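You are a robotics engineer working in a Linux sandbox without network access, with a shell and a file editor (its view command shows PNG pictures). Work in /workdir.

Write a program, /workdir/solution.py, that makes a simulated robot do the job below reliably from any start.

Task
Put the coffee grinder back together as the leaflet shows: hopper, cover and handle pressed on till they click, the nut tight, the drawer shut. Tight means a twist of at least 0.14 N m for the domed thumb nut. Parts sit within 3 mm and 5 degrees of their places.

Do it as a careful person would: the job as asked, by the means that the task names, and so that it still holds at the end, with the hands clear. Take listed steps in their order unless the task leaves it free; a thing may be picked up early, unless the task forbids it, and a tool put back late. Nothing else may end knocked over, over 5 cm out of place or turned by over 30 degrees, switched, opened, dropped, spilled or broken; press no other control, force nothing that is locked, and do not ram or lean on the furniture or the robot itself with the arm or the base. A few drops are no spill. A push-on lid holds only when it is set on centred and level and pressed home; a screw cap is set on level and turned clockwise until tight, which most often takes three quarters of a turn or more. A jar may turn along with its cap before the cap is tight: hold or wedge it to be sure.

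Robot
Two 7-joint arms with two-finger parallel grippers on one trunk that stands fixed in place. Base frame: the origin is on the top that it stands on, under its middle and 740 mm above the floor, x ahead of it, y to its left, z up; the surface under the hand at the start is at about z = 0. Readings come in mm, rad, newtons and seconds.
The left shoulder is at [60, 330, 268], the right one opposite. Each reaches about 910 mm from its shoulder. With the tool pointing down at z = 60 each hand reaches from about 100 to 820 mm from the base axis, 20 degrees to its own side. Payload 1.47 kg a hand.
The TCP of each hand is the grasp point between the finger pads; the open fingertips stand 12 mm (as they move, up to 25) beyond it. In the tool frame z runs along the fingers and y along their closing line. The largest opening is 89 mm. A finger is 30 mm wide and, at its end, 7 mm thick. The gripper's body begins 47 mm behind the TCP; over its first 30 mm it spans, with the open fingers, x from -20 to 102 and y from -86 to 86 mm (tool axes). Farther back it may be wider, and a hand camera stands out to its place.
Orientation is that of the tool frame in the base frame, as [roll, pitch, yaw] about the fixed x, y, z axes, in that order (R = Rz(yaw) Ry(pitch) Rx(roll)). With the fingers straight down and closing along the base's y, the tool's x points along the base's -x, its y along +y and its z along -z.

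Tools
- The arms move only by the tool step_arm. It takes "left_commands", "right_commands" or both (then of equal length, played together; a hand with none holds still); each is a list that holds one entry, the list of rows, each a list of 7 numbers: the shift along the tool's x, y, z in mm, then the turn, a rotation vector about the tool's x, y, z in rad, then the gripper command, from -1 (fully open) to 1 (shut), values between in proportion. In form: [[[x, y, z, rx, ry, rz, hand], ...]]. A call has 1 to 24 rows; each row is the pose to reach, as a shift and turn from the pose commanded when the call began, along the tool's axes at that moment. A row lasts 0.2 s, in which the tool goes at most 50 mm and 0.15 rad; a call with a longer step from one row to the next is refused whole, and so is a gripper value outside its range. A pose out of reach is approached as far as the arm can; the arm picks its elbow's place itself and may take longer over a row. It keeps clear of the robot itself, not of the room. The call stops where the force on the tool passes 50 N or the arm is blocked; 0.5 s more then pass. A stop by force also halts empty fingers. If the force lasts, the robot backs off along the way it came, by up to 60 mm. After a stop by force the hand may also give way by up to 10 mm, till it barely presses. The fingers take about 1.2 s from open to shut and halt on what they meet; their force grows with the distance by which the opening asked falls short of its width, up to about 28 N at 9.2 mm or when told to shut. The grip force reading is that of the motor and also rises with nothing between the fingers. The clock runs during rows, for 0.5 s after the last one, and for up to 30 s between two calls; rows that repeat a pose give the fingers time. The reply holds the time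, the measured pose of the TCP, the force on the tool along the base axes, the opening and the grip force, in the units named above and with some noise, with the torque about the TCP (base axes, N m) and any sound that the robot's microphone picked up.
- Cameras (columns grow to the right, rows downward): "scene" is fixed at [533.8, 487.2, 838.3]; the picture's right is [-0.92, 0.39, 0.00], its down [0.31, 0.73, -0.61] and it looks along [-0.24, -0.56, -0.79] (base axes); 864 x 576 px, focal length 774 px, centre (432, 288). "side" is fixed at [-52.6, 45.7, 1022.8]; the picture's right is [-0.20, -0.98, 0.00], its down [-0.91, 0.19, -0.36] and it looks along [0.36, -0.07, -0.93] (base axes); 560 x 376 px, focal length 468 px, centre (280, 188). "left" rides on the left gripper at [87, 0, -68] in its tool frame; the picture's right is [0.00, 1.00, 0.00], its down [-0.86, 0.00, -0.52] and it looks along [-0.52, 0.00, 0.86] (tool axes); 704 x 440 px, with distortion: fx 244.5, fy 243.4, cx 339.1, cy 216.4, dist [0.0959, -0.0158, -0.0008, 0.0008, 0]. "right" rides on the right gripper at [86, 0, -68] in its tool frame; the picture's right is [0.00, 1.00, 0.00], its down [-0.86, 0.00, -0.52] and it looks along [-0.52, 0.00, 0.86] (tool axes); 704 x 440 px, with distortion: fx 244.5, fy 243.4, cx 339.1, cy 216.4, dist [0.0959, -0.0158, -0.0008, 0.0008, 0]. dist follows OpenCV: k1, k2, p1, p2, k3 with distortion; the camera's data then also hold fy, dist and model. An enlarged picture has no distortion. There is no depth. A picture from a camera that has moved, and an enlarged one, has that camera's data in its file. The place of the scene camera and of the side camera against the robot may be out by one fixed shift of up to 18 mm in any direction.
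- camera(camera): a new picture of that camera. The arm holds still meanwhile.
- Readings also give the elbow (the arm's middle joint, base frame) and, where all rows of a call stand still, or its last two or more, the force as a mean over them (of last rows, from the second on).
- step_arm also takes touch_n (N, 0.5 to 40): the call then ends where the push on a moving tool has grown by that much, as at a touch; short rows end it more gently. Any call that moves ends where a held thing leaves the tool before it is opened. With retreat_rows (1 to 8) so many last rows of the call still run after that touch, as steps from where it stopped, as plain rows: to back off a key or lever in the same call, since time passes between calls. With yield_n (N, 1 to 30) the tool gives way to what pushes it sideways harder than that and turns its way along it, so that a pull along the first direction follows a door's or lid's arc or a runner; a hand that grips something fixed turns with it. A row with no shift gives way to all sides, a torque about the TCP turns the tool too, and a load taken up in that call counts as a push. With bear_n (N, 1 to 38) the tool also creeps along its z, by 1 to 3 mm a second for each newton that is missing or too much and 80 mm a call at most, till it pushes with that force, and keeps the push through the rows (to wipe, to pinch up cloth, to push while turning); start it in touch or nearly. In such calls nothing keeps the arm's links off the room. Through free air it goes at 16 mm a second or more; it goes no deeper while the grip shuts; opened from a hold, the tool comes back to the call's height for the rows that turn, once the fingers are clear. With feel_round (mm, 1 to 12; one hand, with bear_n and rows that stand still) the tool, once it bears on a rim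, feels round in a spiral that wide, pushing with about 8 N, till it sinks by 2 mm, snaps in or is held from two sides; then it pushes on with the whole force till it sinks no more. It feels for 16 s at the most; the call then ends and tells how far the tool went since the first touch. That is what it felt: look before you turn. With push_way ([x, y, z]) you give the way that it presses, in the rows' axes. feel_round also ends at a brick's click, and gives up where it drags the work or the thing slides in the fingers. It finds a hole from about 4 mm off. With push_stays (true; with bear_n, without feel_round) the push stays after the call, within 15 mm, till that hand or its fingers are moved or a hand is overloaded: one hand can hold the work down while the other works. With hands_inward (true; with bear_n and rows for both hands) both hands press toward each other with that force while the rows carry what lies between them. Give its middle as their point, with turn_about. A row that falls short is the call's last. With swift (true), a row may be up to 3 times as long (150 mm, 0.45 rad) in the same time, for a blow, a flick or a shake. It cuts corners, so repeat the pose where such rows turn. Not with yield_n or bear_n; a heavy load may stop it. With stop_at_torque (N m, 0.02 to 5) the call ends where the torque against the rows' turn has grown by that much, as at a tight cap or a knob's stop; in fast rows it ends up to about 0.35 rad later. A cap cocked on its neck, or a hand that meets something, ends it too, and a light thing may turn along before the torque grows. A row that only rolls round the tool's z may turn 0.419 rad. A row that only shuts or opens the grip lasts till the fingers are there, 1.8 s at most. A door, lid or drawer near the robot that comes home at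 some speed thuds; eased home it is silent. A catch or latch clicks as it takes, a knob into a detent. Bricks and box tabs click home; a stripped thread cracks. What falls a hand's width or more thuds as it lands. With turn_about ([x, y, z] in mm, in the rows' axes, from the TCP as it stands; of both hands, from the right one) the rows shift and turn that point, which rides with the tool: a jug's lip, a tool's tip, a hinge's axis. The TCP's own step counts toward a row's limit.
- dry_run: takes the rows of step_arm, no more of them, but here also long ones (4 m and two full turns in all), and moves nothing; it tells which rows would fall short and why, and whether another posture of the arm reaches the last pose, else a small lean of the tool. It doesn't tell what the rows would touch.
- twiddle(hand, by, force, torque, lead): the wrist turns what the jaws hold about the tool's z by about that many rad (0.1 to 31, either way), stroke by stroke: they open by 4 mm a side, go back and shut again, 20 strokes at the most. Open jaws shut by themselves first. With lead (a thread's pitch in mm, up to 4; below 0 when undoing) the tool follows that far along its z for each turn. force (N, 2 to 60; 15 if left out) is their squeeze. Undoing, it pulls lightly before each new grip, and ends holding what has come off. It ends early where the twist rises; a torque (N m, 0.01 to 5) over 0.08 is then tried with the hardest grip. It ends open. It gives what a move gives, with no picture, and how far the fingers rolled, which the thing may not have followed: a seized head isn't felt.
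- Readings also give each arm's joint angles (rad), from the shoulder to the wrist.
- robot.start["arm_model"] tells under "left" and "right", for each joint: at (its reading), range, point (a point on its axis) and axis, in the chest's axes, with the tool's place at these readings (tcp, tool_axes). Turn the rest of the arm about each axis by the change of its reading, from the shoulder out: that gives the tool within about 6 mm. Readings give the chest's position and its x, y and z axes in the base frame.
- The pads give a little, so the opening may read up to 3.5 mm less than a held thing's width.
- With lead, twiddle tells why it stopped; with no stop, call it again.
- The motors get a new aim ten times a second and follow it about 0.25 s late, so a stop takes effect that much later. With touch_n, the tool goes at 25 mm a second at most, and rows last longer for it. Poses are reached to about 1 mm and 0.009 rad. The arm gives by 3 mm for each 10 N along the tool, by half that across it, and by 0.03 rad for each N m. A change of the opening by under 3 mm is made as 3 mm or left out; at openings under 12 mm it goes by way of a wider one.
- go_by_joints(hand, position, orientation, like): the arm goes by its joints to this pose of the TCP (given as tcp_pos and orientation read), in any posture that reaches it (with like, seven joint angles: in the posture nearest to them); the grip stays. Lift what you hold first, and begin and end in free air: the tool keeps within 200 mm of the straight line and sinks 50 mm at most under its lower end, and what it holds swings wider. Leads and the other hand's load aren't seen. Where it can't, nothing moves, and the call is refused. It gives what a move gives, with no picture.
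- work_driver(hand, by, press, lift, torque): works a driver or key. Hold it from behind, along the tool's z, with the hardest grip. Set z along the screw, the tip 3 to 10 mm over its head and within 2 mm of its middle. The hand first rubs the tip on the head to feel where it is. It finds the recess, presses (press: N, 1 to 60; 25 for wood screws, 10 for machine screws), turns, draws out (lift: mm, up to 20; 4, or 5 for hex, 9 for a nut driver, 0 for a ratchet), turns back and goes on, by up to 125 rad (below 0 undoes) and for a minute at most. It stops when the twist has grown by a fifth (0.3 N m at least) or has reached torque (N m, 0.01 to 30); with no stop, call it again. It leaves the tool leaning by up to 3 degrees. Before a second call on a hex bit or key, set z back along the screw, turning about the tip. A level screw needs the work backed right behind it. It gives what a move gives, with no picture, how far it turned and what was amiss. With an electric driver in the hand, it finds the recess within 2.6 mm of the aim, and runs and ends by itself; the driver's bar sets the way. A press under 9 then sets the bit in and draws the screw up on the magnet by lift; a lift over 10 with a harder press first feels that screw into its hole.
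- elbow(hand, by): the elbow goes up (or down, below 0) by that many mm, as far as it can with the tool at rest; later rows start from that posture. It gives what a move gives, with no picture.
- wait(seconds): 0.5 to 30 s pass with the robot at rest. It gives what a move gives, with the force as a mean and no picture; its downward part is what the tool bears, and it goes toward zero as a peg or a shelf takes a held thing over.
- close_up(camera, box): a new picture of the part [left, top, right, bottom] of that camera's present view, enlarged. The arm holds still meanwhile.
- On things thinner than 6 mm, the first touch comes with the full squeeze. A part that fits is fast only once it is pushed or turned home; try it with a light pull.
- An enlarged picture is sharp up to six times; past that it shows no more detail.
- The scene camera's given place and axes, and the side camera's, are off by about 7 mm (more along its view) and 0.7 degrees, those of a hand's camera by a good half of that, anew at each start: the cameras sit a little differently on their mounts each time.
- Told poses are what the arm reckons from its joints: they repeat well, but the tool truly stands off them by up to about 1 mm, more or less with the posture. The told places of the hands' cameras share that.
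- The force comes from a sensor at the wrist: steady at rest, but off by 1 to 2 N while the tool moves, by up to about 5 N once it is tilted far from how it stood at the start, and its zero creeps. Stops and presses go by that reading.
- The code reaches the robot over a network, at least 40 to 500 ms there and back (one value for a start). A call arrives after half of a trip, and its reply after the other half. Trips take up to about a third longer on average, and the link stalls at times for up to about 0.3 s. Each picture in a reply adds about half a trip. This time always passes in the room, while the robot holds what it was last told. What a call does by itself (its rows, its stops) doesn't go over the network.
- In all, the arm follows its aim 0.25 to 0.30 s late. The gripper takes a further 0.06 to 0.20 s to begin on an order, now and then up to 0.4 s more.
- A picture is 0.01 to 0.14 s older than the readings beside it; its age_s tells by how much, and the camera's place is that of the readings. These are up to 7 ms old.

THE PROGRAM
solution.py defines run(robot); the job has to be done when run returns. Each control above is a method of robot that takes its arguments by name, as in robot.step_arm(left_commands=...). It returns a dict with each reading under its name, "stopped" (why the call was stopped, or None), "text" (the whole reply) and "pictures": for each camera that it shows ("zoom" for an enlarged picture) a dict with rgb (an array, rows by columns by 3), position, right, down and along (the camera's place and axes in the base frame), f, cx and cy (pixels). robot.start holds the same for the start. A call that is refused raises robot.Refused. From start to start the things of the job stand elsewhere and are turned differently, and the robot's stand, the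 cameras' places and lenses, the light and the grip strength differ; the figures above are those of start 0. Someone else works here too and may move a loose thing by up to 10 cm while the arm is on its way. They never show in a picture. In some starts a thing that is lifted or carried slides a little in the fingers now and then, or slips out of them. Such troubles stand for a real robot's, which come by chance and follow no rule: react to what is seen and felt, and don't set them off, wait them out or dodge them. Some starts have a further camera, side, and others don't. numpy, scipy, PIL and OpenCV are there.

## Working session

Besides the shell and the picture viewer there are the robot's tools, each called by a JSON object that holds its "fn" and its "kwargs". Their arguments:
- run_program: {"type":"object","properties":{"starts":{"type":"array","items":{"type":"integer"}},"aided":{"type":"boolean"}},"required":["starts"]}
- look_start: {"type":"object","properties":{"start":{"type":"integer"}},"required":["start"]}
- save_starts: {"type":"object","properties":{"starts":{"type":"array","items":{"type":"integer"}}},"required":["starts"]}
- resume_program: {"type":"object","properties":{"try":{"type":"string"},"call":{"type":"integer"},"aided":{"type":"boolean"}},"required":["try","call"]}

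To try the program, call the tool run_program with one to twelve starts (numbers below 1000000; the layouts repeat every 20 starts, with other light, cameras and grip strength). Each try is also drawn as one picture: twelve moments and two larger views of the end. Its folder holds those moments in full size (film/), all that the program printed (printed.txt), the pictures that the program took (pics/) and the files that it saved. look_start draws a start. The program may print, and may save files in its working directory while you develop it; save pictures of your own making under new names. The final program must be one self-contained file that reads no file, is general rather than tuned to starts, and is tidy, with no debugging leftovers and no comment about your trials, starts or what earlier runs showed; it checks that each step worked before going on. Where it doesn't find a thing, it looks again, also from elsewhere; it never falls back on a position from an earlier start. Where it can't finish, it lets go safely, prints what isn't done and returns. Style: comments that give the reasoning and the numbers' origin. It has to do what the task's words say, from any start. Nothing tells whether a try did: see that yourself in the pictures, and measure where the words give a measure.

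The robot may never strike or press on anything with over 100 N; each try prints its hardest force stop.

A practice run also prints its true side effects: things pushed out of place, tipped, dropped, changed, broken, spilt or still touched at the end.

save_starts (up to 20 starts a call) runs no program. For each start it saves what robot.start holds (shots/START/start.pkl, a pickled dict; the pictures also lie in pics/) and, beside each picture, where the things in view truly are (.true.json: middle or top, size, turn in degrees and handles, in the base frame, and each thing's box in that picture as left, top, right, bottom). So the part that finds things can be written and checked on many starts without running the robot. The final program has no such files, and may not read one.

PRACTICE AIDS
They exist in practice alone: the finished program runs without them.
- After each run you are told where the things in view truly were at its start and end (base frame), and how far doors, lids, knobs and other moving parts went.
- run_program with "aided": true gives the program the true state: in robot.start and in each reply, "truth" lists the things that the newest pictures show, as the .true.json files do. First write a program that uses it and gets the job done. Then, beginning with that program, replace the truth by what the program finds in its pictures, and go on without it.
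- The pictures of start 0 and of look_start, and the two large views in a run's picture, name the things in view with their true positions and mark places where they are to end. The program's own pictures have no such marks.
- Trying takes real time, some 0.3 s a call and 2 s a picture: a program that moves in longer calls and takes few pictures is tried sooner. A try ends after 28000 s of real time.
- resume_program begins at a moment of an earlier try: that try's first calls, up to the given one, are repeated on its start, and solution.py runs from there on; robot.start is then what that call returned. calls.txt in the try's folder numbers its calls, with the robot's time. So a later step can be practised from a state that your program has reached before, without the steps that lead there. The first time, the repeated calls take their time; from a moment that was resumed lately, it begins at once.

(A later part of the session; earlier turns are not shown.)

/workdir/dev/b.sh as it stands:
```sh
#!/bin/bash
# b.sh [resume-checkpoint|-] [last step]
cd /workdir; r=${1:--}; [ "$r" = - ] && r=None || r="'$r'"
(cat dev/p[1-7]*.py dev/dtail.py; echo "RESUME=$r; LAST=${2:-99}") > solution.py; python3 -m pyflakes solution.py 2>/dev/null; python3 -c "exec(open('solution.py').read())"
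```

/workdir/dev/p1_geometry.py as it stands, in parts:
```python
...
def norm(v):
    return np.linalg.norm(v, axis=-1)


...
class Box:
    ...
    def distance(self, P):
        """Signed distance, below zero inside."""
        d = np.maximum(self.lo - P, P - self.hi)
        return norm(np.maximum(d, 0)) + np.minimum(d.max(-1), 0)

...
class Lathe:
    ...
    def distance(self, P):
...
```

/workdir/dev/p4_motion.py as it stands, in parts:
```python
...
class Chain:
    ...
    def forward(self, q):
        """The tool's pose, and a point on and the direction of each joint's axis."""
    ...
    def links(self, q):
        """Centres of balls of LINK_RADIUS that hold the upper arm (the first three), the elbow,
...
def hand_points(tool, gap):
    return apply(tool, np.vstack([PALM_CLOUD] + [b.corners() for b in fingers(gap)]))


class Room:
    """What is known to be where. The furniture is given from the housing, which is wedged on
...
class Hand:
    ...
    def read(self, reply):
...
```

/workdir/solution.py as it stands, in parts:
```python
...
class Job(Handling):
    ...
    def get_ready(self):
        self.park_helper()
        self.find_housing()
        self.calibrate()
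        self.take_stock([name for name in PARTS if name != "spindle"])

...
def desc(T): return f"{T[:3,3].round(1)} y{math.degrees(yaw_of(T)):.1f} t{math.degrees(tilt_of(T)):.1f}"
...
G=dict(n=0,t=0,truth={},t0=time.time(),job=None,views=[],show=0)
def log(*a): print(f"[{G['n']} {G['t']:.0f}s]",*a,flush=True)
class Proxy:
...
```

```bash
cd /workdir/runs; grep -v "fit calibrate\|  push\|peek" 038_start2/printed.txt | cut -c1-190 | head -170
```

```text
[0 0s] ===== finding the grinder
[7 12s]  fit find_housing housing 0.37 e286 [422.  -54.7  58.8] y-0.1 t0.0 moved [ 2.  -0.7  1.3] 0.1deg TRUE [420.0, -55.0, 58.0] y-90.0 t0
[20 35s] mount [4.7 0.3 0.9] y-0.2 t0.2
[59 109s]  matches hopper False (0.29 e62 [523. 197.  26.] t10) (0.05 e-18 [125. 292.  23.] t4) (0.02 e-26 [ 106. -293.   22.] t4)
[59 109s]  matches cover False (0.51 e56 [344. 115.  29.] t1) (0.07 e-4 [263.  35.  25.] t2) (0.05 e-5 [513. 177.  27.] t12)
[59 109s]  matches drawer False (0.35 e117 [ 234. -240.   29.] t0) (0.20 e45 [ 247. -227.   29.] t5) (0.15 e21 [ 267. -239.   29.] t2)
[59 109s]  matches ring False (0.55 e118 [262. -55.  26.] t0) (0.05 e-12 [ 106. -402.   11.] t4) (0.04 e-12 [257.  39.  25.] t3)
[59 109s]  matches crank False (0.19 e16 [355. -52.  23.] t4) (0.15 e11 [355. -57.  23.] t4) (0.12 e7 [ 436. -317.   16.] t9)
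[59 109s]  matches crank True (0.28 e55 [ 437. -307.    9.] t90) (0.12 e4 [ 435. -320.    9.] t93) (0.08 e-4 [ 220. -426.   22.] t27)
[59 109s]  matches collar False (0.51 e63 [ 476. -250.   20.] t3) (0.18 e12 [262.  37.  15.] t18) (0.15 e7 [ 414. -253.   17.] t6)
[59 109s]  matches handle False (0.63 e57 [263.  36.  26.] t1)
[59 109s]  matches washer False (0.40 e38 [ 416. -250.   21.] t1) (0.26 e19 [ 422. -180.   13.] t18) (0.08 e-2 [219. 149.   3.] t25)
[59 109s]  matches nut False (0.56 e46 [ 422. -180.   18.] t2) (0.08 e-2 [  98. -373.    7.] t13) (0.08 e-2 [ 374. -251.   20.] t5)
[60 141s] CHECKPOINT 0 real 214 cpu 81
[60 141s] ===== drawer
[67 153s]  fit look_closely drawer 0.39 e397 [ 234.3 -239.9   29.9] y47.4 t0.5 moved [-0.1  0.4  0.4] 0.2deg TRUE [233.0, -240.0, 29.0] y-43.0 t0
[67 153s]  matches drawer True (0.41 e142 [ 234. -240.   30.] t1) (0.28 e69 [ 235. -240.   30.] t175) (0.26 e68 [ 245. -228.   31.] t1)
[67 153s]  fit look_closely drawer 0.39 e398 [ 234.3 -239.9   29.9] y47.4 t0.5 moved [ 0.  -0.  -0.1] 0.1deg TRUE [233.0, -240.0, 29.0] y-43.0 t0
[67 153s]  fit look_closely drawer 0.22 e136 [ 235.1 -240.6   29.5] y46.8 t175.2 moved [-0.1 -0.2 -0.1] 0.3deg TRUE [233.0, -240.0, 29.0] y-43.0 t0
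[73 164s]  fit look_closely ring 0.62 e422 [262.1 -55.2  27.3] y-0.0 t0.1 moved [ 0.1 -0.1  1. ] 0.2deg TRUE [261.0, -55.0, 26.0] y-142.0 t0
[73 164s]  fit levelled ring 0.59 e398 [262.2 -54.9  26. ] y-0.0 t0.0 moved [0.1 0.2 0. ] 0.0deg TRUE [261.0, -55.0, 26.0] y-142.0 t0
[73 164s] pick ring lean 0.00 cost 1.1 gap 68 w 52.2 [ 0.    0.   46.64]
[77 177s]  fit pick ring 0.47 e98 [261.6 -54.1  26. ] y-0.0 t0.0 moved [-0.6  0.9  0. ] 0.0deg TRUE [261.0, -55.0, 26.0] y-142.0 t0
[89 195s]  fit seen_in_hand ring 0.64 e121 [262.6 -55.   28. ] y0.0 t0.5 moved [0.7 0.3 1.3] 0.5deg TRUE [262.0, -55.0, 26.0] y-142.0 t0
[90 198s]  gap 51.4
[90 198s] put_down [401.2 224.9   0. ] y-30.0 t0.0
[95 205s]  fit seen_in_hand ring 0.60 e113 [401.9 225.1  63. ] y-29.8 t0.7 moved [-0.1  0.2  0.2] 0.2deg TRUE [401.0, 225.0, 60.0] y-172.0 t0
[95 205s]  load [0. 0. 0.] y0.0 t0.0 51.4 TRUE [401.0, 225.0, 60.0] y-172.0 t0
[107 227s]  fit look_closely ring 0.60 e395 [402.6 225.3  17.2] y-29.8 t0.1 moved [1.4 0.  0.6] 0.1deg TRUE [401.0, 225.0, 16.0] y-172.0 t0
[107 227s]  fit levelled ring 0.57 e366 [402.6 225.3  16. ] y-29.8 t0.0 moved [ 0.1 -0.   0. ] 0.0deg TRUE [401.0, 225.0, 16.0] y-172.0 t0
[107 227s] pick drawer lean 0.00 cost 0.9 gap 85 w 69 [20.    0.   30.52]
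[113 240s]  fit pick drawer 0.36 e95 [ 234.5 -239.4   29.9] y47.4 t0.5 moved [0.2 0.5 0. ] 0.0deg TRUE [233.0, -240.0, 29.0] y-43.0 t0
[125 257s]  fit seen_in_hand drawer 0.18 e17 [ 235.  -240.5   29.6] y47.1 t0.8 moved [ 0.7 -0.3 -0.9] 0.7deg TRUE [234.0, -240.0, 29.0] y-43.0 t0
[126 260s]  gap 70.0
[128 264s]  fit seen_in_hand drawer 0.20 e22 [295.2 -54.7  68.2] y0.1 t0.6 moved [0.2 0.6 0.8] 0.8deg TRUE [294.0, -55.0, 67.0] y-90.0 t0
[128 264s]  load [0.  0.  0.7] y0.0 t0.2 70.0 TRUE [294.0, -55.0, 67.0] y-90.0 t0
[134 274s]   force [284.1 -55.   48.6] [-0.1  0.2  4.7]
[136 277s]   force [284.6 -54.7  48.2] [-1.6  2.   6. ]
[143 289s]   force [296.1 -54.5  49.8] [-0.2 -0.2  0.4]
[150 299s]   force [295.1 -54.2  48.8] [-1.   0.4  5.3]
[157 309s]   force [294.8 -54.8  47. ] [ 0.6 -0.3  4.4]
[159 312s]   force [295.2 -54.7  46.9] [-0.6  0.4  4.8]
[161 315s]   force [296.  -54.8  46.8] [-0.1 -1.4  3.5]
[168 328s]   force [312.5 -55.3  47.8] [-0.6 -0.6  2.5]
[175 337s]   force [311.2 -55.4  46.7] [-0.4 -0.8  5.5]
[182 347s]   force [309.3 -55.4  45.2] [-1.8 -0.5  7.1]
[189 356s]   force [307.3 -56.   46.6] [-0.6 -0.8 -3. ]
[196 367s]   force [308.6 -55.3  45.6] [ 0.3 -0.2 -2.8]
[203 377s]   force [308.4 -56.   45.4] [-0.8  0.4 -1.4]
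[210 386s]   force [307.8 -55.5  45.3] [ 0.2 -0.6  4. ]
[217 396s]   force [307.5 -56.   47.5] [-0.1 -0.5 -2.5]
[224 407s]   force [309.8 -55.1  46.8] [ 0.5 -0.6 -3.2]
[231 417s]   force [310.6 -55.4  46.2] [-0.1 -1.  -2.2]
[238 427s]   force [311.4 -55.8  46.2] [-0.4 -0.1 -1.7]
[245 436s]   force [311.4 -56.3  46. ] [-0.9 -2.7  2.5]
[252 446s]   force [309.1 -55.8  44.4] [-1.   0.8  0.4]
[259 456s]   force [306.5 -56.8  44.3] [ 0.5 -0.6 -2.5]
[266 466s]   force [303.7 -56.4  44. ] [-1.   0.2  3.1]
[273 475s]   force [302.7 -56.3  43.6] [-0.4 -0.3  3.7]
[280 486s]   force [305.1 -54.5  46.4] [-1.9 -2.1 -2.2]
[287 496s]   force [307.5 -54.6  45.6] [-0.2 -0.8 -3.7]
[294 506s]   force [307.8 -54.5  45.2] [-0.9 -1.6 -2.9]
[301 516s]   force [308.6 -54.3  44.4] [-0.2 -0.1 -2.5]
[308 526s]   force [307.1 -55.   44.5] [ 0.2 -0.6 -0.5]
[315 535s]   force [306.  -54.7  44.1] [-1.5  1.1  5. ]
[322 546s]   force [307.4 -56.9  47.3] [-0.2 -0.7 -2.9]
[329 556s]   force [308.8 -56.9  45.5] [ 0.4 -0.4 -2.8]
Trying again: the drawer does not go in
[336 566s] put_down [ 271.  -232.5   10. ] y30.0 t0.0
[340 572s]  fit seen_in_hand drawer 0.23 e23 [ 301.1 -215.8   76. ] y29.9 t6.4 moved [-0.3  0.3  4. ] 7.1deg TRUE [300.0, -216.0, 75.0] y-60.0 t7
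[340 572s]  load [ 2.1  0.  -0.2] y0.0 t7.1 70.0 TRUE [300.0, -216.0, 75.0] y-60.0 t7
[354 596s]  fit look_closely drawer 0.37 e368 [ 301.1 -215.9   30.1] y30.2 t0.3 moved [ 0.1 -0.9 -1.6] 0.5deg TRUE [300.0, -216.0, 29.0] y-60.0 t0
[354 596s]  matches drawer True (0.41 e138 [ 301. -216.   30.] t0) (0.33 e86 [ 301. -216.   29.] t177) (0.31 e76 [ 317. -206.   27.] t179)
[354 596s]  fit look_closely drawer 0.38 e376 [ 301.1 -216.    30.1] y30.3 t0.2 moved [-0.  -0.1 -0. ] 0.2deg TRUE [300.0, -216.0, 29.0] y-60.0 t0
[354 596s]  fit look_closely drawer 0.30 e227 [ 301.2 -216.2   28.9] y30.3 t176.5 moved [ 0.  -0.2  0. ] 0.1deg TRUE [300.0, -216.0, 29.0] y-60.0 t0
[354 596s]  fit levelled drawer 0.34 e322 [ 301.1 -215.9   29.2] y30.2 t0.0 moved [0.1 0.  0. ] 0.0deg TRUE [300.0, -216.0, 29.0] y-60.0 t0
[354 596s] pick drawer lean 0.00 cost 0.7 gap 85 w 69 [20.    0.   30.52]
[358 607s]  fit pick drawer 0.23 e47 [ 301.8 -215.3   29.2] y30.3 t0.0 moved [0.7 0.6 0. ] 0.0deg TRUE [300.0, -216.0, 29.0] y-60.0 t0
[362 614s]  fit seen_in_hand drawer 0.15 e10 [ 301.8 -216.2   30.2] y30.1 t0.5 moved [ 0.4 -0.3  0.7] 0.5deg TRUE [301.0, -216.0, 29.0] y-60.0 t0
[363 617s]  gap 70.0
[367 640s]  fit seen_in_hand drawer 0.26 e33 [295.1 -55.6  68.6] y0.2 t0.2 moved [0.1 0.7 0.2] 0.3deg TRUE [294.0, -56.0, 68.0] y-90.0 t0
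[367 640s]  load [0. 0. 0.] y0.0 t0.0 70.0 TRUE [294.0, -56.0, 68.0] y-90.0 t0
[373 650s]   force [284.  -55.   49.3] [-0.2 -0.4  0. ]
[375 653s]   force [285.3 -55.1  48.9] [-0.2 -0.4  0.1]
[377 657s]   force [289.6 -55.4  50. ] [-1.1 -0.5  2.6]
[384 667s]   force [289.6 -55.7  50. ] [-0.5 -0.8  0.3]
[387 679s]  fed drawer [3.  0.2 0.9]
[397 697s]  fit look_closely drawer 0.24 e110 [345.5 -55.1  38.4] y0.1 t6.6 moved [-2.4 -0.1 -1.1] 6.4deg TRUE [345.0, -55.0, 38.0] y-90.0 t6
[415 738s]  fit see_housing housing 0.57 e290 [422.2 -55.4  58.6] y0.1 t0.0 moved [ 1.1 -0.3  1.1] 0.0deg TRUE [421.0, -55.0, 58.0] y-90.0 t0
[421 749s]  fit look_closely drawer 0.26 e25 [403.8 -55.7  43.4] y-0.1 t0.4 moved [-0.2 -0.6  4.2] 0.4deg TRUE [404.0, -55.0, 39.0] y-90.0 t0
[422 752s] CHECKPOINT 1 real 1492 cpu 121
[422 752s] ===== burr ring
[429 763s]  fit look_closely ring 0.62 e419 [402.4 225.3  17.4] y-29.8 t0.2 moved [-0.2 -0.   1.4] 0.2deg TRUE [401.0, 225.0, 16.0] y-172.0 t0
[429 763s]  fit levelled ring 0.58 e390 [402.2 225.3  16. ] y-29.8 t0.0 moved [-0.2  0.   0. ] 0.0deg TRUE [401.0, 225.0, 16.0] y-172.0 t0
[429 763s] pick ring lean 0.00 cost 1.4 gap 68 w 52.2 [ 0.    0.   46.64]
[434 777s]  fit pick ring 0.46 e96 [402.6 226.5  16. ] y-29.8 t0.0 moved [0.4 1.2 0. ] 0.0deg TRUE [401.0, 225.0, 16.0] y-172.0 t0
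[446 795s]  fit seen_in_hand ring 0.64 e124 [403.4 225.6  17.7] y-30.0 t0.3 moved [0.9 0.  1.9] 0.3deg TRUE [402.0, 225.0, 16.0] y-172.0 t0
[447 798s]  gap 51.4
[451 804s]  fit seen_in_hand ring 0.52 e96 [422.9 -54.4 143.5] y15.1 t0.5 moved [ 0.4  0.3 -1. ] 0.9deg TRUE [423.0, -56.0, 143.0] y-127.0 t0
[451 804s]  load [-0.2  0.4 -1. ] y0.0 t0.8 51.4 TRUE [423.0, -56.0, 143.0] y-127.0 t0
[456 811s]   force [422.8 -55.4 156.4] [-0.4 -0.4 -1.3]
[458 815s]   force [421.8 -55.8 150.3] [-0.7 -0.6 -1.6]
[460 818s]   force [421.9 -55.8 150.4] [-0.6 -0.5 -1.6]
[462 821s]   force [421.9 -55.8 150.4] [-0.3 -0.5 -1.4]
[464 824s]   force [422.1 -55.9 150.6] [-0.4 -0.3 -1.5]
[466 827s]   force [422.  -55.9 150.5] [-0.4 -0.3 -1.4]
[468 830s]   force [422.  -56.  150.5] [-0.7 -0.4 -1.4]
[470 833s]   force [421.9 -55.4 150.4] [-0.6 -0.4 -1.7]
[472 835s]   force [421.8 -55.4 150.6] [-0.5 -0.4 -1.6]
[474 838s]   force [421.7 -56.  150. ] [-3.1  0.5  0.6]
[481 853s]  fed ring [-0.9  0.4 -0.6]
[490 869s]  fit look_closely ring 0.63 e367 [422.8 -55.5 100.3] y14.8 t0.0 moved [ 1.5 -0.6  1.9] 0.2deg TRUE [422.0, -55.0, 99.0] y-128.0 t0
[491 872s] CHECKPOINT 2 real 1674 cpu 129
[491 872s] ===== spindle
[497 882s]  fit look_closely spindle 0.26 e110 [ 476.4 -179.9   87. ] y-90.0 t0.2 moved [0.3 0.2 0.9] 0.2deg TRUE [475.0, -180.0, 86.0] y-90.0 t0
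[497 882s]  fit levelled spindle 0.24 e95 [ 476.5 -179.7   86.2] y-90.0 t0.0 moved [0.1 0.2 0. ] 0.0deg TRUE [475.0, -180.0, 86.0] y-90.0 t0
[497 882s] pick spindle lean 0.00 cost 0.5 gap 24 w 7.9 [  0.    0.  130.8]
[502 895s]  fit pick spindle 0.36 e68 [ 475.8 -178.9   86.2] y-90.0 t0.0 moved [-0.8  0.7  0. ] 0.0deg TRUE [475.0, -180.0, 86.0] y-90.0 t0
[514 912s]  fit seen_in_hand spindle 0.22 e20 [ 476.  -178.3   87.7] y-90.0 t1.5 moved [0.3 1.3 2.2] 1.4deg TRUE [476.0, -180.0, 86.0] y-90.0 t0
[515 915s]  gap 8.0
[518 918s]  fit seen_in_hand spindle 0.16 e10 [422.4 -54.  216.9] y-90.0 t0.8 moved [ 0.  -0.7  1.5] 0.9deg TRUE [422.0, -55.0, 214.0] y-90.0 t0
[518 918s]  load [1.5 0.9 1.5] y-0.0 t0.9 8.0 TRUE [422.0, -55.0, 214.0] y-90.0 t0
[523 926s]   force [421.8 -56.  248.5] [-0.5 -0.2 -0.4]
[526 941s]  fed spindle [ 0.6 -0.5  0.9]
[536 960s]  fit look_closely spindle 0.36 e146 [423.2 -54.7 140.1] y-89.5 t0.1 moved [0.7 1.1 0. ] 0.3deg TRUE [422.0, -55.0, 139.0] y-90.0 t0
[537 962s] CHECKPOINT 3 real 1795 cpu 137
[537 962s] ===== hopper
[543 972s]  fit look_closely hopper 0.30 e189 [523.1 196.3  26.9] y-0.9 t10.0 moved [-0.  -0.4  0.7] 0.3deg TRUE [522.0, 196.0, 27.0] y158.0 t10
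[543 972s] pick hopper lean 0.50 cost 3.2 gap 19 w 3.1 [-40.81 -17.77  63.4 ]
[547 982s]  fit pick hopper 0.30 e68 [523.1 197.1  26.9] y-0.9 t10.0 moved [-0.   0.8  0. ] 0.0deg TRUE [522.0, 196.0, 27.0] y158.0 t10
[559 999s]  fit seen_in_hand hopper 0.27 e44 [523.7 196.8  28.4] y-1.2 t9.9 moved [0.6 0.4 1.5] 0.2deg TRUE [523.0, 197.0, 27.0] y158.0 t10
[560 1002s]  gap 3.1
[564 1008s]  fit seen_in_hand hopper 0.26 e41 [423.1 -53.7 259.7] y15.3 t0.2 moved [ 0.6  0.4 -0.2] 0.2deg TRUE [422.0, -54.0, 258.0] y174.0 t0
[564 1008s]  load [0. 0. 0.] y-0.0 t0.0 3.1 TRUE [422.0, -54.0, 258.0] y174.0 t0
[569 1016s]   force [387.3 -83.4 282.6] [-0.5  0.   0. ]
[575 1048s]  fed hopper [-0.8  0.3  0. ]
[588 1069s]  fit look_closely hopper 0.30 e168 [422.7 -54.8 128.4] y15.2 t0.3 moved [1.2 0.4 0.6] 0.5deg TRUE [421.0, -55.0, 128.0] y174.0 t0
[599 1088s]   force [426.3 -47.2 169.9] [-0.8 -0.2  0.8]
[601 1092s]   force [425.8 -48.7 164.9] [-0.6 -0.3  2. ]
[607 1101s] HEARD snap
[617 1117s]  fit look_closely hopper 0.26 e144 [422.3 -55.2 127.3] y15.2 t0.3 moved [-0.4 -0.4 -1.2] 0.1deg TRUE [421.0, -55.0, 127.0] y174.0 t0
[619 1120s] CHECKPOINT 4 real 2016 cpu 143
[619 1120s] ===== cover
[626 1131s]  fit look_closely cover 0.43 e186 [344.  115.2  29.1] y0.0 t0.2 moved [-0.1  0.3  0. ] 0.9deg TRUE [343.0, 115.0, 29.0] y-90.0 t0
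[626 1131s]  fit levelled cover 0.42 e181 [344.  115.2  28.5] y0.0 t0.0 moved [-0. -0.  0.] 0.0deg TRUE [343.0, 115.0, 29.0] y-90.0 t0
[632 1142s]  fit see_spindle spindle 0.41 e132 [422.5 -54.9 140.2] y-90.9 t0.2 moved [0.2 0.4 1. ] 1.5deg TRUE [422.0, -55.0, 139.0] y-90.0 t0
[632 1142s] spindle tip [0.47 0.66 0.  ] [422.5 -55.1  64.2] y-90.2 t0.2 TRUE [422.0, -55.0, 139.0] y-90.0 t0
[632 1142s] pick cover lean 0.00 cost 0.6 gap 41 w 25 [ 0.    0.   50.86]
[638 1156s]  fit pick cover 0.34 e43 [343.3 115.2  28.5] y0.0 t0.0 moved [-0.7  0.   0. ] 0.0deg TRUE [343.0, 115.0, 29.0] y-90.0 t0
[650 1174s]  fit seen_in_hand cover 0.42 e41 [344.  115.8  30.4] y0.1 t1.1 moved [-0.1  0.7  2.4] 1.2deg TRUE [344.0, 115.0, 29.0] y-90.0 t0
[651 1176s]  gap 25.2
[655 1183s]  fit seen_in_hand cover 0.40 e39 [422.8 -52.6 257.7] y-14.8 t1.1 moved [ 0.2  0.5 -0.3] 0.1deg TRUE [422.0, -53.0, 256.0] y-105.0 t0
[655 1183s]  load [0. 0. 0.] y-0.0 t0.0 25.2 TRUE [422.0, -53.0, 256.0] y-105.0 t0
[660 1191s]   force [422.5 -54.6 269.9] [0.  0.2 0.3]
[664 1213s]  fed cover [-0.3 -0.1 -0.1]
[673 1230s]  fit look_closely cover 0.35 e133 [422.7 -55.2 162. ] y-15.0 t0.6 moved [0.6 0.2 1.4] 0.9deg TRUE [421.0, -55.0, 161.0] y-105.0 t0
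[679 1240s]  fit see_spindle spindle 0.43 e105 [422.6 -55.2 140.5] y-90.1 t0.5 moved [0.4 0.2 1.3] 0.5deg TRUE [422.0, -55.0, 139.0] y-90.0 t0
[679 1240s] spindle tip [0.91 0.65 0.  ] [422.2 -55.5  64.4] y-90.1 t0.5 TRUE [422.0, -55.0, 139.0] y-90.0 t0
[688 1256s]   force [422.2 -55.  209.3] [-0.4  0.3  1.1]
[690 1260s]   force [422.6 -54.9 204.6] [-0.1  0.3  1.2]
[696 1269s] HEARD snap
[704 1285s]  fit look_closely cover 0.37 e120 [422.5 -55.7 160.7] y-15.0 t0.8 moved [-0.2 -0.5 -1.3] 0.3deg TRUE [421.0, -55.0, 160.0] y-105.0 t0
[706 1288s] CHECKPOINT 5 real 2259 cpu 155
[706 1288s] ===== collar
[713 1301s]  fit look_closely collar 0.47 e166 [ 476.2 -250.2   21.6] y0.0 t0.5 moved [-0.3 -0.2  1.4] 2.5deg TRUE [475.0, -250.0, 20.0] y-90.0 t0
[713 1301s]  fit levelled collar 0.46 e165 [ 476.1 -250.1   22.1] y0.0 t0.0 moved [-0.1  0.   0. ] 0.0deg TRUE [475.0, -250.0, 20.0] y-90.0 t0
[719 1313s]  fit see_spindle spindle 0.44 e89 [422.6 -55.3 140.5] y-89.8 t0.2 moved [0.3 0.1 1.3] 0.3deg TRUE [422.0, -55.0, 139.0] y-90.0 t0
[719 1313s] spindle tip [0.64 0.04 0.  ] [422.3 -55.3  64.4] y-89.5 t0.2 TRUE [422.0, -55.0, 139.0] y-90.0 t0
[719 1313s] pick collar lean 0.00 cost 1.3 gap 46 w 29.7 [ 0.    0.   25.74]
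[724 1324s]  fit pick collar 0.49 e62 [ 476.4 -250.1   22.1] y0.0 t0.0 moved [ 0.3 -0.   0. ] 0.0deg TRUE [475.0, -250.0, 20.0] y-90.0 t0
```

```bash
cd /workdir/runs; grep -v "fit calibrate\|  push\|peek" 038_start2/printed.txt | cut -c1-190 | sed -n 171,215p; grep CHECKPOINT 038_start2/printed.txt; ls -la --time-style=full-iso 038_start1/printed.txt 038_start2/printed.txt 038_start1/survey* 038_start2/ck_*; sed -n 50,60p 038_start1/calls.txt
```

```text
[736 1342s]  fit seen_in_hand collar 0.49 e44 [ 477.6 -250.7   21.7] y-0.2 t0.3 moved [ 1.2  0.  -0.2] 0.1deg TRUE [476.0, -251.0, 20.0] y-91.0 t0
[737 1344s]  gap 30.1
[741 1350s]  fit seen_in_hand collar 0.45 e39 [423.1 -54.9 239.8] y45.4 t1.1 moved [-0.7 -0.6 -0.8] 1.1deg TRUE [423.0, -56.0, 240.0] y-45.0 t0
[741 1350s]  load [-0.   0.2 -0.8] y0.0 t1.1 30.1 TRUE [423.0, -56.0, 240.0] y-45.0 t0
[746 1358s]   force [422.3 -55.3 245.4] [0.1 0.4 0.8]
[748 1364s]   force [422.  -55.4 230.1] [-0.1  0.3  0.9]
[750 1367s]   force [422.  -55.4 230.1] [-0.2  0.5  1.2]
[752 1371s]   force [421.8 -55.6 226.6] [-0.1  0.7  0.6]
[754 1373s]   force [421.7 -55.9 226.6] [-3.1  1.7  1.4]
[761 1388s]  fed collar [-0.9  0.4  1.3]
[771 1407s]  fit look_closely collar 0.42 e122 [423.7 -55.5 183.8] y45.8 t1.0 moved [ 1.8 -0.5  0.4] 1.1deg TRUE [423.0, -55.0, 182.0] y-45.0 t0
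[772 1409s] CHECKPOINT 6 real 2444 cpu 162
[772 1409s] ===== washer
[779 1422s]  fit look_closely washer 0.51 e155 [ 416.6 -250.3   21.2] y0.0 t0.3 moved [ 0.2 -0.4  0.3] 1.5deg TRUE [415.0, -250.0, 20.0] y-90.0 t0
[779 1422s]  fit levelled washer 0.49 e149 [ 416.6 -250.3   20. ] y0.0 t0.0 moved [ 0. -0.  0.] 0.0deg TRUE [415.0, -250.0, 20.0] y-90.0 t0
[785 1432s]  fit see_spindle spindle 0.41 e87 [422.9 -55.8 140.4] y-91.9 t0.5 moved [ 0.7 -0.4  1.2] 2.5deg TRUE [422.0, -55.0, 139.0] y-91.0 t1
[785 1432s] spindle tip [ 1.28 -0.71  0.  ] [422.3 -55.5  64.2] y-92.1 t0.5 TRUE [422.0, -55.0, 139.0] y-91.0 t1
[785 1432s] pick washer lean 0.00 cost 2.4 gap 38 w 22.1 [ 0.   0.  25.7]
[790 1442s]  fit pick washer 0.46 e46 [ 415.4 -250.1   20. ] y0.0 t0.0 moved [-1.2  0.2  0. ] 0.0deg TRUE [415.0, -250.0, 20.0] y-90.0 t0
[802 1460s]  fit seen_in_hand washer 0.45 e31 [ 415.8 -250.2   21.4] y-0.0 t0.6 moved [-0.1 -0.1  1. ] 0.4deg TRUE [415.0, -250.0, 20.0] y-90.0 t0
[803 1462s]  gap 22.0
[806 1467s]  fit seen_in_hand washer 0.58 e43 [423.9 -54.9 240.2] y-47.1 t0.3 moved [ 0.5  0.4 -0.3] 0.1deg TRUE [423.0, -55.0, 239.0] y-137.0 t0
[806 1467s]  load [0. 0. 0.] y0.0 t0.0 22.0 TRUE [423.0, -55.0, 239.0] y-137.0 t0
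[811 1474s]   force [423.4 -57.  244.8] [0.3 0.2 1.2]
[814 1484s]   force [423.4 -56.4 216.6] [0.  0.4 1.1]
[815 1487s]  fed washer [-0.1  0.   0.9]
[824 1504s]  fit look_closely washer 0.53 e133 [423.9 -55.3 190.1] y-47.3 t0.5 moved [0.7 0.7 1. ] 0.3deg TRUE [423.0, -55.0, 189.0] y-137.0 t0
[825 1506s] CHECKPOINT 7 real 2587 cpu 168
[825 1506s] ===== crank
[832 1517s]  fit look_closely crank 0.39 e252 [ 436.1 -306.7    9.2] y-4.2 t89.8 moved [-0.4 -0.1  0.2] 0.3deg TRUE [435.0, -307.0, 9.0] y-5.0 t90
[832 1517s]  matches crank True (0.44 e98 [ 436. -307.    9.] t90) (0.24 e41 [ 456. -308.    9.] t90) (0.12 e7 [ 430. -304.   12.] t3)
[832 1517s]  fit look_closely crank 0.38 e249 [ 436.1 -306.7    9.2] y-4.3 t89.8 moved [-0.1 -0.   0. ] 0.2deg TRUE [435.0, -307.0, 9.0] y-5.0 t90
[832 1517s]  fit look_closely crank 0.19 e78 [ 456.1 -307.9    8.6] y175.5 t89.9 moved [ 0.  -0.2 -0.3] 0.2deg TRUE [435.0, -307.0, 9.0] y-5.0 t90
[839 1529s]  fit see_spindle spindle 0.36 e61 [422.8 -55.8 140.4] y-92.0 t0.5 moved [ 0.6 -0.4  1.3] 0.5deg TRUE [422.0, -55.0, 139.0] y-91.0 t1
[839 1529s] spindle tip [ 1.14 -0.72  0.  ] [422.3 -55.4  64.3] y-92.5 t0.5 TRUE [422.0, -55.0, 139.0] y-91.0 t1
Trying again: there is no way to move the crank to a free place
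[849 1548s]  fit look_closely crank 0.38 e245 [ 436.4 -306.8    9.4] y-4.0 t89.9 moved [ 0.3 -0.1  0.1] 0.3deg TRUE [435.0, -307.0, 9.0] y-5.0 t90
[849 1548s]  matches crank True (0.44 e98 [ 436. -307.    9.] t90) (0.24 e39 [ 455. -308.    8.] t90) (0.21 e33 [ 435. -311.   14.] t37)
[849 1548s]  fit look_closely crank 0.38 e244 [ 436.4 -306.9    9.3] y-4.2 t89.8 moved [-0.1 -0.1  0.1] 0.3deg TRUE [435.0, -307.0, 9.0] y-5.0 t90
[849 1548s]  fit look_closely crank 0.19 e74 [ 455.1 -308.     8.2] y176.6 t90.1 moved [ 0.  -0.  -0.2] 0.5deg TRUE [435.0, -307.0, 9.0] y-5.0 t90
[856 1560s]  fit see_spindle spindle 0.35 e59 [422.9 -55.7 140.5] y-92.6 t0.5 moved [ 0.6 -0.3  1.3] 0.5deg TRUE [422.0, -55.0, 139.0] y-91.0 t1
[856 1560s] spindle tip [ 1.31 -0.59  0.  ] [422.2 -55.5  64.4] y-92.6 t0.5 TRUE [422.0, -55.0, 139.0] y-91.0 t1
Trying again: there is no way to move the crank to a free place
[866 1581s]  fit look_closely crank 0.37 e238 [ 436.4 -306.8    9.3] y-3.9 t90.0 moved [-0.1  0.  -0.1] 0.2deg TRUE [435.0, -307.0, 9.0] y-5.0 t90
[866 1581s]  matches crank True (0.43 e96 [ 436. -307.    9.] t90) (0.29 e54 [ 435. -324.   10.] t89) (0.15 e15 [ 435. -322.   12.] t45)
[60 141s] CHECKPOINT 0 real 214 cpu 81
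[422 752s] CHECKPOINT 1 real 1492 cpu 121
[491 872s] CHECKPOINT 2 real 1674 cpu 129
[537 962s] CHECKPOINT 3 real 1795 cpu 137
[619 1120s] CHECKPOINT 4 real 2016 cpu 143
[706 1288s] CHECKPOINT 5 real 2259 cpu 155
[772 1409s] CHECKPOINT 6 real 2444 cpu 162
[825 1506s] CHECKPOINT 7 real 2587 cpu 168
-rw-r--r-- 1 agent agent    6520 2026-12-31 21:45:45.160337727 +0000 038_start1/printed.txt
-rw-r--r-- 1 agent agent 3993483 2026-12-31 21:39:10.930373535 +0000 038_start2/ck_0.pkl
-rw-r--r-- 1 agent agent 3993491 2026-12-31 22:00:29.160906417 +0000 038_start2/ck_1.pkl
-rw-r--r-- 1 agent agent 3993496 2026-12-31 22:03:30.332038568 +0000 038_start2/ck_2.pkl
-rw-r--r-- 1 agent agent 3993501 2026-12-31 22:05:31.416381084 +0000 038_start2/ck_3.pkl
-rw-r--r-- 1 agent agent 3993506 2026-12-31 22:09:12.380802840 +0000 038_start2/ck_4.pkl
-rw-r--r-- 1 agent agent 3993511 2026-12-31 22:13:15.620398050 +0000 038_start2/ck_5.pkl
-rw-r--r-- 1 agent agent 3993516 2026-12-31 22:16:20.277212896 +0000 038_start2/ck_6.pkl
-rw-r--r-- 1 agent agent 3993521 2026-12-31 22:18:43.849089798 +0000 038_start2/ck_7.pkl
-rw-r--r-- 1 agent agent   26586 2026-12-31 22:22:19.276417920 +0000 038_start2/printed.txt
50 75.2 s close_up
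51 77.6 s go_by_joints
52 77.8 s close_up
53 80.0 s go_by_joints
54 82.0 s go_by_joints
55 82.2 s close_up
56 86.4 s go_by_joints
57 86.5 s close_up
58 88.4 s step_arm
59 89.2 s step_arm
60 90.1 s step_armls: cannot access '038_start1/survey*': No such file or directory
```

View /workdir/runs/038_start2/film.png

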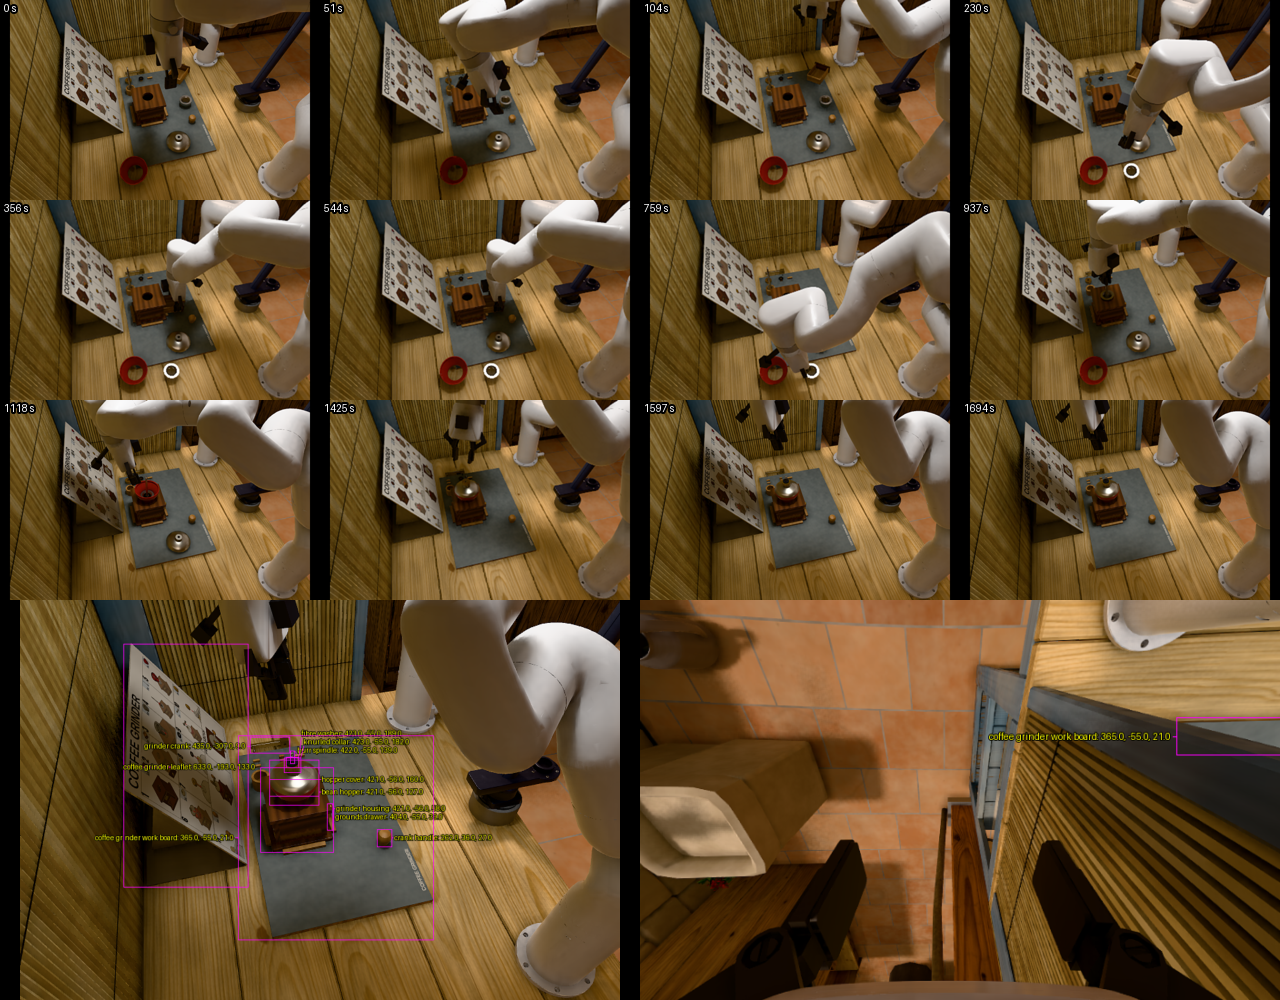

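```bash
cd /workdir/dev; ./b.sh - 0; cat >> ../solution.py <<'EOF'
TIMES={}
def run(robot):
    class P(Proxy):
        def __getattr__(s,k):
            f=Proxy.__getattr__(s,k)
            def g(**kw):
                t=time.time(); t1=G['t']
                try: r=f(**kw)
                except s.Refused:
                    if k=='go_by_joints':
                        h=G['job'].hand; log('from',desc(h.T),h.q,'to',kw,'helper',desc(G['job'].helper.T),G['job'].helper.q)
                    raise
                TIMES.setdefault(k,[]).append((time.time()-t,G['t']-t1,len(r.get('pictures') or {})))
                if k=='step_arm': log(r['text'][:900] if G['n']>50 else '')
                return r
            return g
    job=G['job']=Job(P(robot,robot.start))
    try: job.get_ready()
    except Trouble as e: log(e)
    h=job.hand
    for n in (1,1,24,1):
        t=time.time(); t1=G['t']; r=job.robot.step_arm(left_commands=[[[0,0,0,0,0,0,-1]]*n]); log(n,time.time()-t,G['t']-t1,list(r['pictures']))
    for n in (0.5,5): t=time.time(); r=job.robot.wait(seconds=n); log('wait',n,time.time()-t)
    for k,v in TIMES.items(): log(k,len(v),np.mean(v,0))
EOF
```

```text
(no output)
```

{"fn": "run_program", "kwargs": {"starts": [1]}}

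```text
start 1: the program ran to its end; ended at 104 s after 66 calls; force stops 0; side effects: none; picture: runs/039_start1/film.png
truly, at the start (base frame, mm): grounds drawer middle [208.0, -317.0, 29.0], turned 177.0 degrees; burr ring middle [230.0, 183.0, 16.0], turned -176.0 degrees; burr spindle middle [425.0, -230.0, 86.0], turned -90.0 degrees; knurled collar middle [425.0, -300.0, 20.0], turned -90.0 degrees; fibre washer middle [365.0, -300.0, 20.0], turned -90.0 degrees; grinder crank middle [350.0, -333.0, 24.0], turned 124.0 degrees; bean hopper middle [202.0, -128.0, 32.0], turned -155.0 degrees; hopper cover middle [293.0, 65.0, 29.0], turned -90.0 degrees; domed thumb nut middle [432.0, -389.0, 10.0], turned 73.0 degrees; crank handle middle [175.0, 7.0, 27.0], turned 109.0 degrees; grinder housing middle [370.0, -105.0, 58.0], turned -90.0 degrees; coffee grinder work board middle [315.0, -105.0, 21.0], turned -90.0 degrees; coffee grinder leaflet middle [587.0, -263.0, 133.0], turned -91.0 degrees
truly, at the end (base frame, mm): grounds drawer middle [208.0, -317.0, 29.0], turned 177.0 degrees; burr ring middle [230.0, 183.0, 16.0], turned -176.0 degrees; burr spindle middle [425.0, -230.0, 86.0], turned -90.0 degrees; knurled collar middle [425.0, -300.0, 20.0], turned -90.0 degrees; fibre washer middle [365.0, -300.0, 20.0], turned -90.0 degrees; grinder crank middle [350.0, -333.0, 24.0], turned 124.0 degrees; bean hopper middle [202.0, -128.0, 32.0], turned -155.0 degrees; hopper cover middle [293.0, 65.0, 29.0], turned -90.0 degrees; domed thumb nut middle [432.0, -389.0, 10.0], turned 73.0 degrees; crank handle middle [175.0, 7.0, 27.0], turned 109.0 degrees; grinder housing middle [370.0, -105.0, 58.0], turned -90.0 degrees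; coffee grinder work board middle [315.0, -105.0, 21.0], turned -90.0 degrees; coffee grinder leaflet middle [587.0, -263.0, 133.0], turned -91.0 degrees
[0.02, -0.02, 0.0]
right_finger_gap: 88.7
right_grip_force: 0.0
right_joint angles: [-1.075, -0.527, 0.513, 1.171, 0.375, 2.403, 2.803]
right_elbow: [31.0, -223.0, 543.8]
left joints allow a turn about the tool's z of: [1.222, 0.0]
chest position: [-0.1, -0.1, 268.2]
chest axes: [[1.0, 0.0, 0.0], [0.0, 1.0, 0.0], [0.0, 0.0, 1.0]]
head pan, tilt: [-0.084, 1.068]
[60 90s] 1 0.8338522911071777 0.7999999999999972 []
[61 96s] time: 96.1
left_tcp_pos: [293.0, -270.0, 255.1]
left_orientation: [-3.012, 0.409, 2.848]
left_ft_force: [-0.2, 0.0, -0.4]
left_mean force: [-0.17, 0.02, -0.34]
left_torque: [-0.03, -0.06, 0.01]
left_finger_gap: 88.7
left_grip_force: 0.1
left_joint angles: [1.117, 0.34, 0.18, 1.651, -0.429, 0.855, -1.95]
left_elbow: [116.0, 194.0, 527.2]
right_tcp_pos: [279.9, -280.4, 599.5]
right_orientation: [3.141, 0.002, -3.141]
right_ft_force: [-0.1, 0.0, 0.0]
right_mean force: [-0.1, -0.01, 0.06]
right_torque: [-0.01, -0.03, 0.0]
right_finger_gap: 88.7
right_grip_force: 0.1
right_joint angles: [-1.075, -0.527, 0.513, 1.171, 0.375, 2.403, 2.803]
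right_elbow: [31.0, -223.0, 543.8]
left joints allow a turn about the tool's z of: [1.222, 0.0]
chest position: [-0.1, -0.1, 268.2]
chest axes: [[1.0, 0.0, 0.0], [0.0, 1.0, 0.0], [0.0, 0.0, 1.0]]
head pan, tilt: [-0.084, 1.068]
[61 96s] 24 5.2990570068359375 5.599999999999994 []
[62 97s] time: 96.9
left_tcp_pos: [293.0, -270.0, 255.1]
left_orientation: [-3.012, 0.409, 2.848]
left_ft_force: [-0.2, 0.0, -0.4]
left_mean force: [-0.2, 0.04, -0.35]
left_torque: [-0.03, -0.06, 0.02]
left_finger_gap: 88.7
left_grip_force: 0.0
left_joint angles: [1.117, 0.34, 0.18, 1.651, -0.429, 0.855, -1.95]
left_elbow: [116.0, 194.0, 527.2]
right_tcp_pos: [279.9, -280.4, 599.5]
right_orientation: [3.141, 0.002, -3.141]
right_ft_force: [0.0, -0.1, 0.1]
right_mean force: [-0.12, -0.03, 0.1]
right_torque: [0.01, -0.01, 0.0]
right_finger_gap: 88.7
right_grip_force: 0.1
right_joint angles: [-1.075, -0.527, 0.513, 1.171, 0.375, 2.403, 2.803]
right_elbow: [31.0, -223.0, 543.8]
left joints allow a turn about the tool's z of: [1.222, 0.0]
chest position: [-0.1, -0.1, 268.2]
chest axes: [[1.0, 0.0, 0.0], [0.0, 1.0, 0.0], [0.0, 0.0, 1.0]]
head pan, tilt: [-0.084, 1.068]
[62 97s] 1 1.0364465713500977 0.8000000000000114 []
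[63 98s] wait 0.5 1.0396275520324707
[64 104s] wait 5 5.204110383987427
[64 104s] step_arm 7 [1.82 1.89 0.  ]
[64 104s] go_by_joints 31 [2.61 2.7  0.  ]
[64 104s] close_up 24 [0.93 0.   1.  ]
[64 104s] wait 2 [3.12 3.4  0.  ]
```

```bash
cd /workdir/runs; grep -n -A3 "REFUSED" 039_start1/printed.txt | cut -c1-600 | head -30; grep -n "^\[5[0-9]" 039_start1/printed.txt | cut -c1-200; sed -n '/^\[56/,/^\[57/p' 039_start1/printed.txt | head -30
```

```text
7:[56 86s] REFUSED go_by_joints it found no way there; nothing moved
8-[56 86s] from [ 300.3 -273.2  255.5] y150.1 t151.4 [ 1.14  0.35  0.17  1.66 -0.54  0.84 -2.07] to {'hand': 'left', 'position': [227.01308789186595, -276.86673869482934, 298.23549996630095], 'orientation': [-3.1415426834212847, -0.5000124121051208, -2.0943845769747074], 'like': [1.0559962315197642, 0.2814403637318286, 0.1500079237901234, 1.6208307246555451, 0.42348825248384725, 0.9616491684979955, -1.0964011575117625]} helper [ 279.7 -280.7  599.5] y-180.0 t179.9 [-1.07 -0.53  0.51  1.17  0.37  2.4   2.8 ]
9-[57 88s] time: 87.9
10-left_tcp_pos: [292.9, -270.0, 255.2]
--
31:[57 88s] REFUSED go_by_joints it found no way there; nothing moved
32-[57 88s] from [ 292.9 -270.   255.2] y163.2 t155.5 [ 1.12  0.34  0.18  1.65 -0.43  0.85 -1.95] to {'hand': 'left', 'position': [227.01636072976413, -276.87913468846466, 248.24812637242098], 'orientation': [-3.1415692369420305, -0.49999946933916384, -2.0943820399420203], 'like': [1.0634004656393388, 0.31269641713078516, 0.14999703551985677, 1.7165179272179154, 0.45930315465103566, 0.8437709052161813, -1.1570492965261998]} helper [ 279.7 -280.7  599.5] y-180.0 t179.9 [-1.07 -0.53  0.51  1.17  0.37  2.4   2.8 ]
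33-[58 89s] time: 88.8
34-left_tcp_pos: [293.0, -270.0, 255.1]
7:[56 86s] REFUSED go_by_joints it found no way there; nothing moved
8:[56 86s] from [ 300.3 -273.2  255.5] y150.1 t151.4 [ 1.14  0.35  0.17  1.66 -0.54  0.84 -2.07] to {'hand': 'left', 'position': [227.01308789186595, -276.86673869482934, 298.23549996630095], 'orienta
9:[57 88s] time: 87.9
31:[57 88s] REFUSED go_by_joints it found no way there; nothing moved
32:[57 88s] from [ 292.9 -270.   255.2] y163.2 t155.5 [ 1.12  0.34  0.18  1.65 -0.43  0.85 -1.95] to {'hand': 'left', 'position': [227.01636072976413, -276.87913468846466, 248.24812637242098], 'orient
33:[58 89s] time: 88.8
55:[58 89s] the arm fell short
56:[59 90s] time: 89.7
79:[59 90s] 1 0.809581995010376 0.9000000000000057 []
[56 86s] REFUSED go_by_joints it found no way there; nothing moved
[56 86s] from [ 300.3 -273.2  255.5] y150.1 t151.4 [ 1.14  0.35  0.17  1.66 -0.54  0.84 -2.07] to {'hand': 'left', 'position': [227.01308789186595, -276.86673869482934, 298.23549996630095], 'orientation': [-3.1415426834212847, -0.5000124121051208, -2.0943845769747074], 'like': [1.0559962315197642, 0.2814403637318286, 0.1500079237901234, 1.6208307246555451, 0.42348825248384725, 0.9616491684979955, -1.0964011575117625]} helper [ 279.7 -280.7  599.5] y-180.0 t179.9 [-1.07 -0.53  0.51  1.17  0.37  2.4   2.8 ]
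[57 88s] time: 87.9
```

```bash
cd /workdir/runs; sed -n 9,55p 039_start1/printed.txt | cut -c1-400 | grep -v "right_\|chest\|torque\|grip"; cd ../dev; cat > t1.py <<'EOF'
exec(open('dv.py').read())
st=pickle.load(open('/workdir/shots/1/start.pkl','rb'))
class R: start=st; Refused=Exception
job=Job(R)
qr=np.array([-1.075, -0.527, 0.513, 1.171, 0.375, 2.403, 2.803]); 
print(job.helper.chain.links(qr).round())
for ql in ([1.117, 0.34, 0.18, 1.651, -0.429, 0.855, -1.95],[1.056,0.281,0.15,1.62,0.42,0.96,-1.1]):
    L=job.hand.chain.links(np.array(ql)); print(L.round())
    T=job.helper.chain.forward(qr)[0]; P=hand_points(T,89)
    print('to right links',norm(L[:,None]-job.helper.chain.links(qr)).min(),'to right hand',norm(L[:,None]-P).min(), 'post',[b.distance(L).min() for b in Room.POST])
EOF
python3 t1.py
```

```text
[57 88s] time: 87.9
left_tcp_pos: [292.9, -270.0, 255.2]
left_orientation: [-3.011, 0.409, 2.848]
left_ft_force: [-0.1, 0.1, -0.3]
left_finger_gap: 88.7
left_joint angles: [1.117, 0.34, 0.18, 1.651, -0.429, 0.855, -1.95]
left_elbow: [116.0, 194.0, 527.2]
left hand out of reach, approached as far as the arm can: row 4 (row 4: the arm would meet the other arm; short by 5.0 mm and 0.14 rad)
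left joints allow a turn about the tool's z of: [1.222, 0.0]
head
[57 88s] REFUSED go_by_joints it found no way there; nothing moved
[57 88s] from [ 292.9 -270.   255.2] y163.2 t155.5 [ 1.12  0.34  0.18  1.65 -0.43  0.85 -1.95] to {'hand': 'left', 'position': [227.01636072976413, -276.87913468846466, 248.24812637242098], 'orientation': [-3.1415692369420305, -0.49999946933916384, -2.0943820399420203], 'like': [1.0634004656393388, 0.31269641713078516, 0.14999703551985677, 1.7165179272179154, 0.45930315465103566, 0.843770905216181
[58 89s] time: 88.8
left_tcp_pos: [293.0, -270.0, 255.1]
left_orientation: [-3.012, 0.409, 2.848]
left_ft_force: [-0.1, 0.1, -0.2]
left_finger_gap: 88.7
left_joint angles: [1.117, 0.34, 0.18, 1.651, -0.429, 0.855, -1.95]
left_elbow: [116.0, 194.0, 527.2]
left hand out of reach, approached as far as the arm can: row 1 (row 1: the arm would meet the other arm; short by 5.0 mm and 0.087 rad)
left joints allow a turn about the tool's z of: [1.222, 0.0]
head pa
[58 89s] the arm fell short
[[  35. -285.  357.]
 [  18. -252.  420.]
 [   0. -220.  483.]
 [  45. -203.  538.]
 [  17. -243.  551.]
 [  42. -225.  563.]
 [  64. -229.  601.]
 [  86. -233.  639.]
 [ 108. -237.  677.]
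 [ 131. -241.  714.]
 [ 153. -245.  752.]
 [ 175. -249.  790.]
 [ 197. -253.  828.]
 [ 208. -255.  846.]
 [ 279. -280.  847.]
 [ 279. -280.  798.]]
[[  75.  299.  365.]
 [  86.  277.  434.]
 [  96.  255.  503.]
 [ 140.  201.  526.]
 [  92.  187.  529.]
 [ 121.  173.  523.]
 [ 133.  132.  515.]
 [ 145.   90.  506.]
 [ 156.   49.  498.]
 [ 168.    7.  489.]
 [ 179.  -34.  481.]
 [ 191.  -76.  473.]
 [ 203. -117.  464.]
 [ 208. -138.  460.]
 [ 209. -211.  480.]
 [ 226. -223.  435.]]
to right links 174.31110538438128 to right hand 122.9742877537291 post [np.float64(346.09285818627876), np.float64(102.13231906074996)]
[[  74.  305.  367.]
 [  84.  287.  437.]
 [  94.  270.  508.]
 [ 141.  221.  534.]
 [  94.  203.  536.]
 [ 125.  191.  533.]
 [ 141.  151.  528.]
 [ 157.  110.  524.]
 [ 172.   69.  519.]
 [ 188.   28.  515.]
 [ 204.  -12.  510.]
 [ 219.  -53.  505.]
 [ 235.  -94.  501.]
 [ 243. -114.  499.]
 [ 286. -174.  516.]
 [ 274. -195.  473.]]
to right links 220.13758647388582 to right hand 91.39360356379491 post [np.float64(351.7545476665167), np.float64(122.23427814354767)]
```

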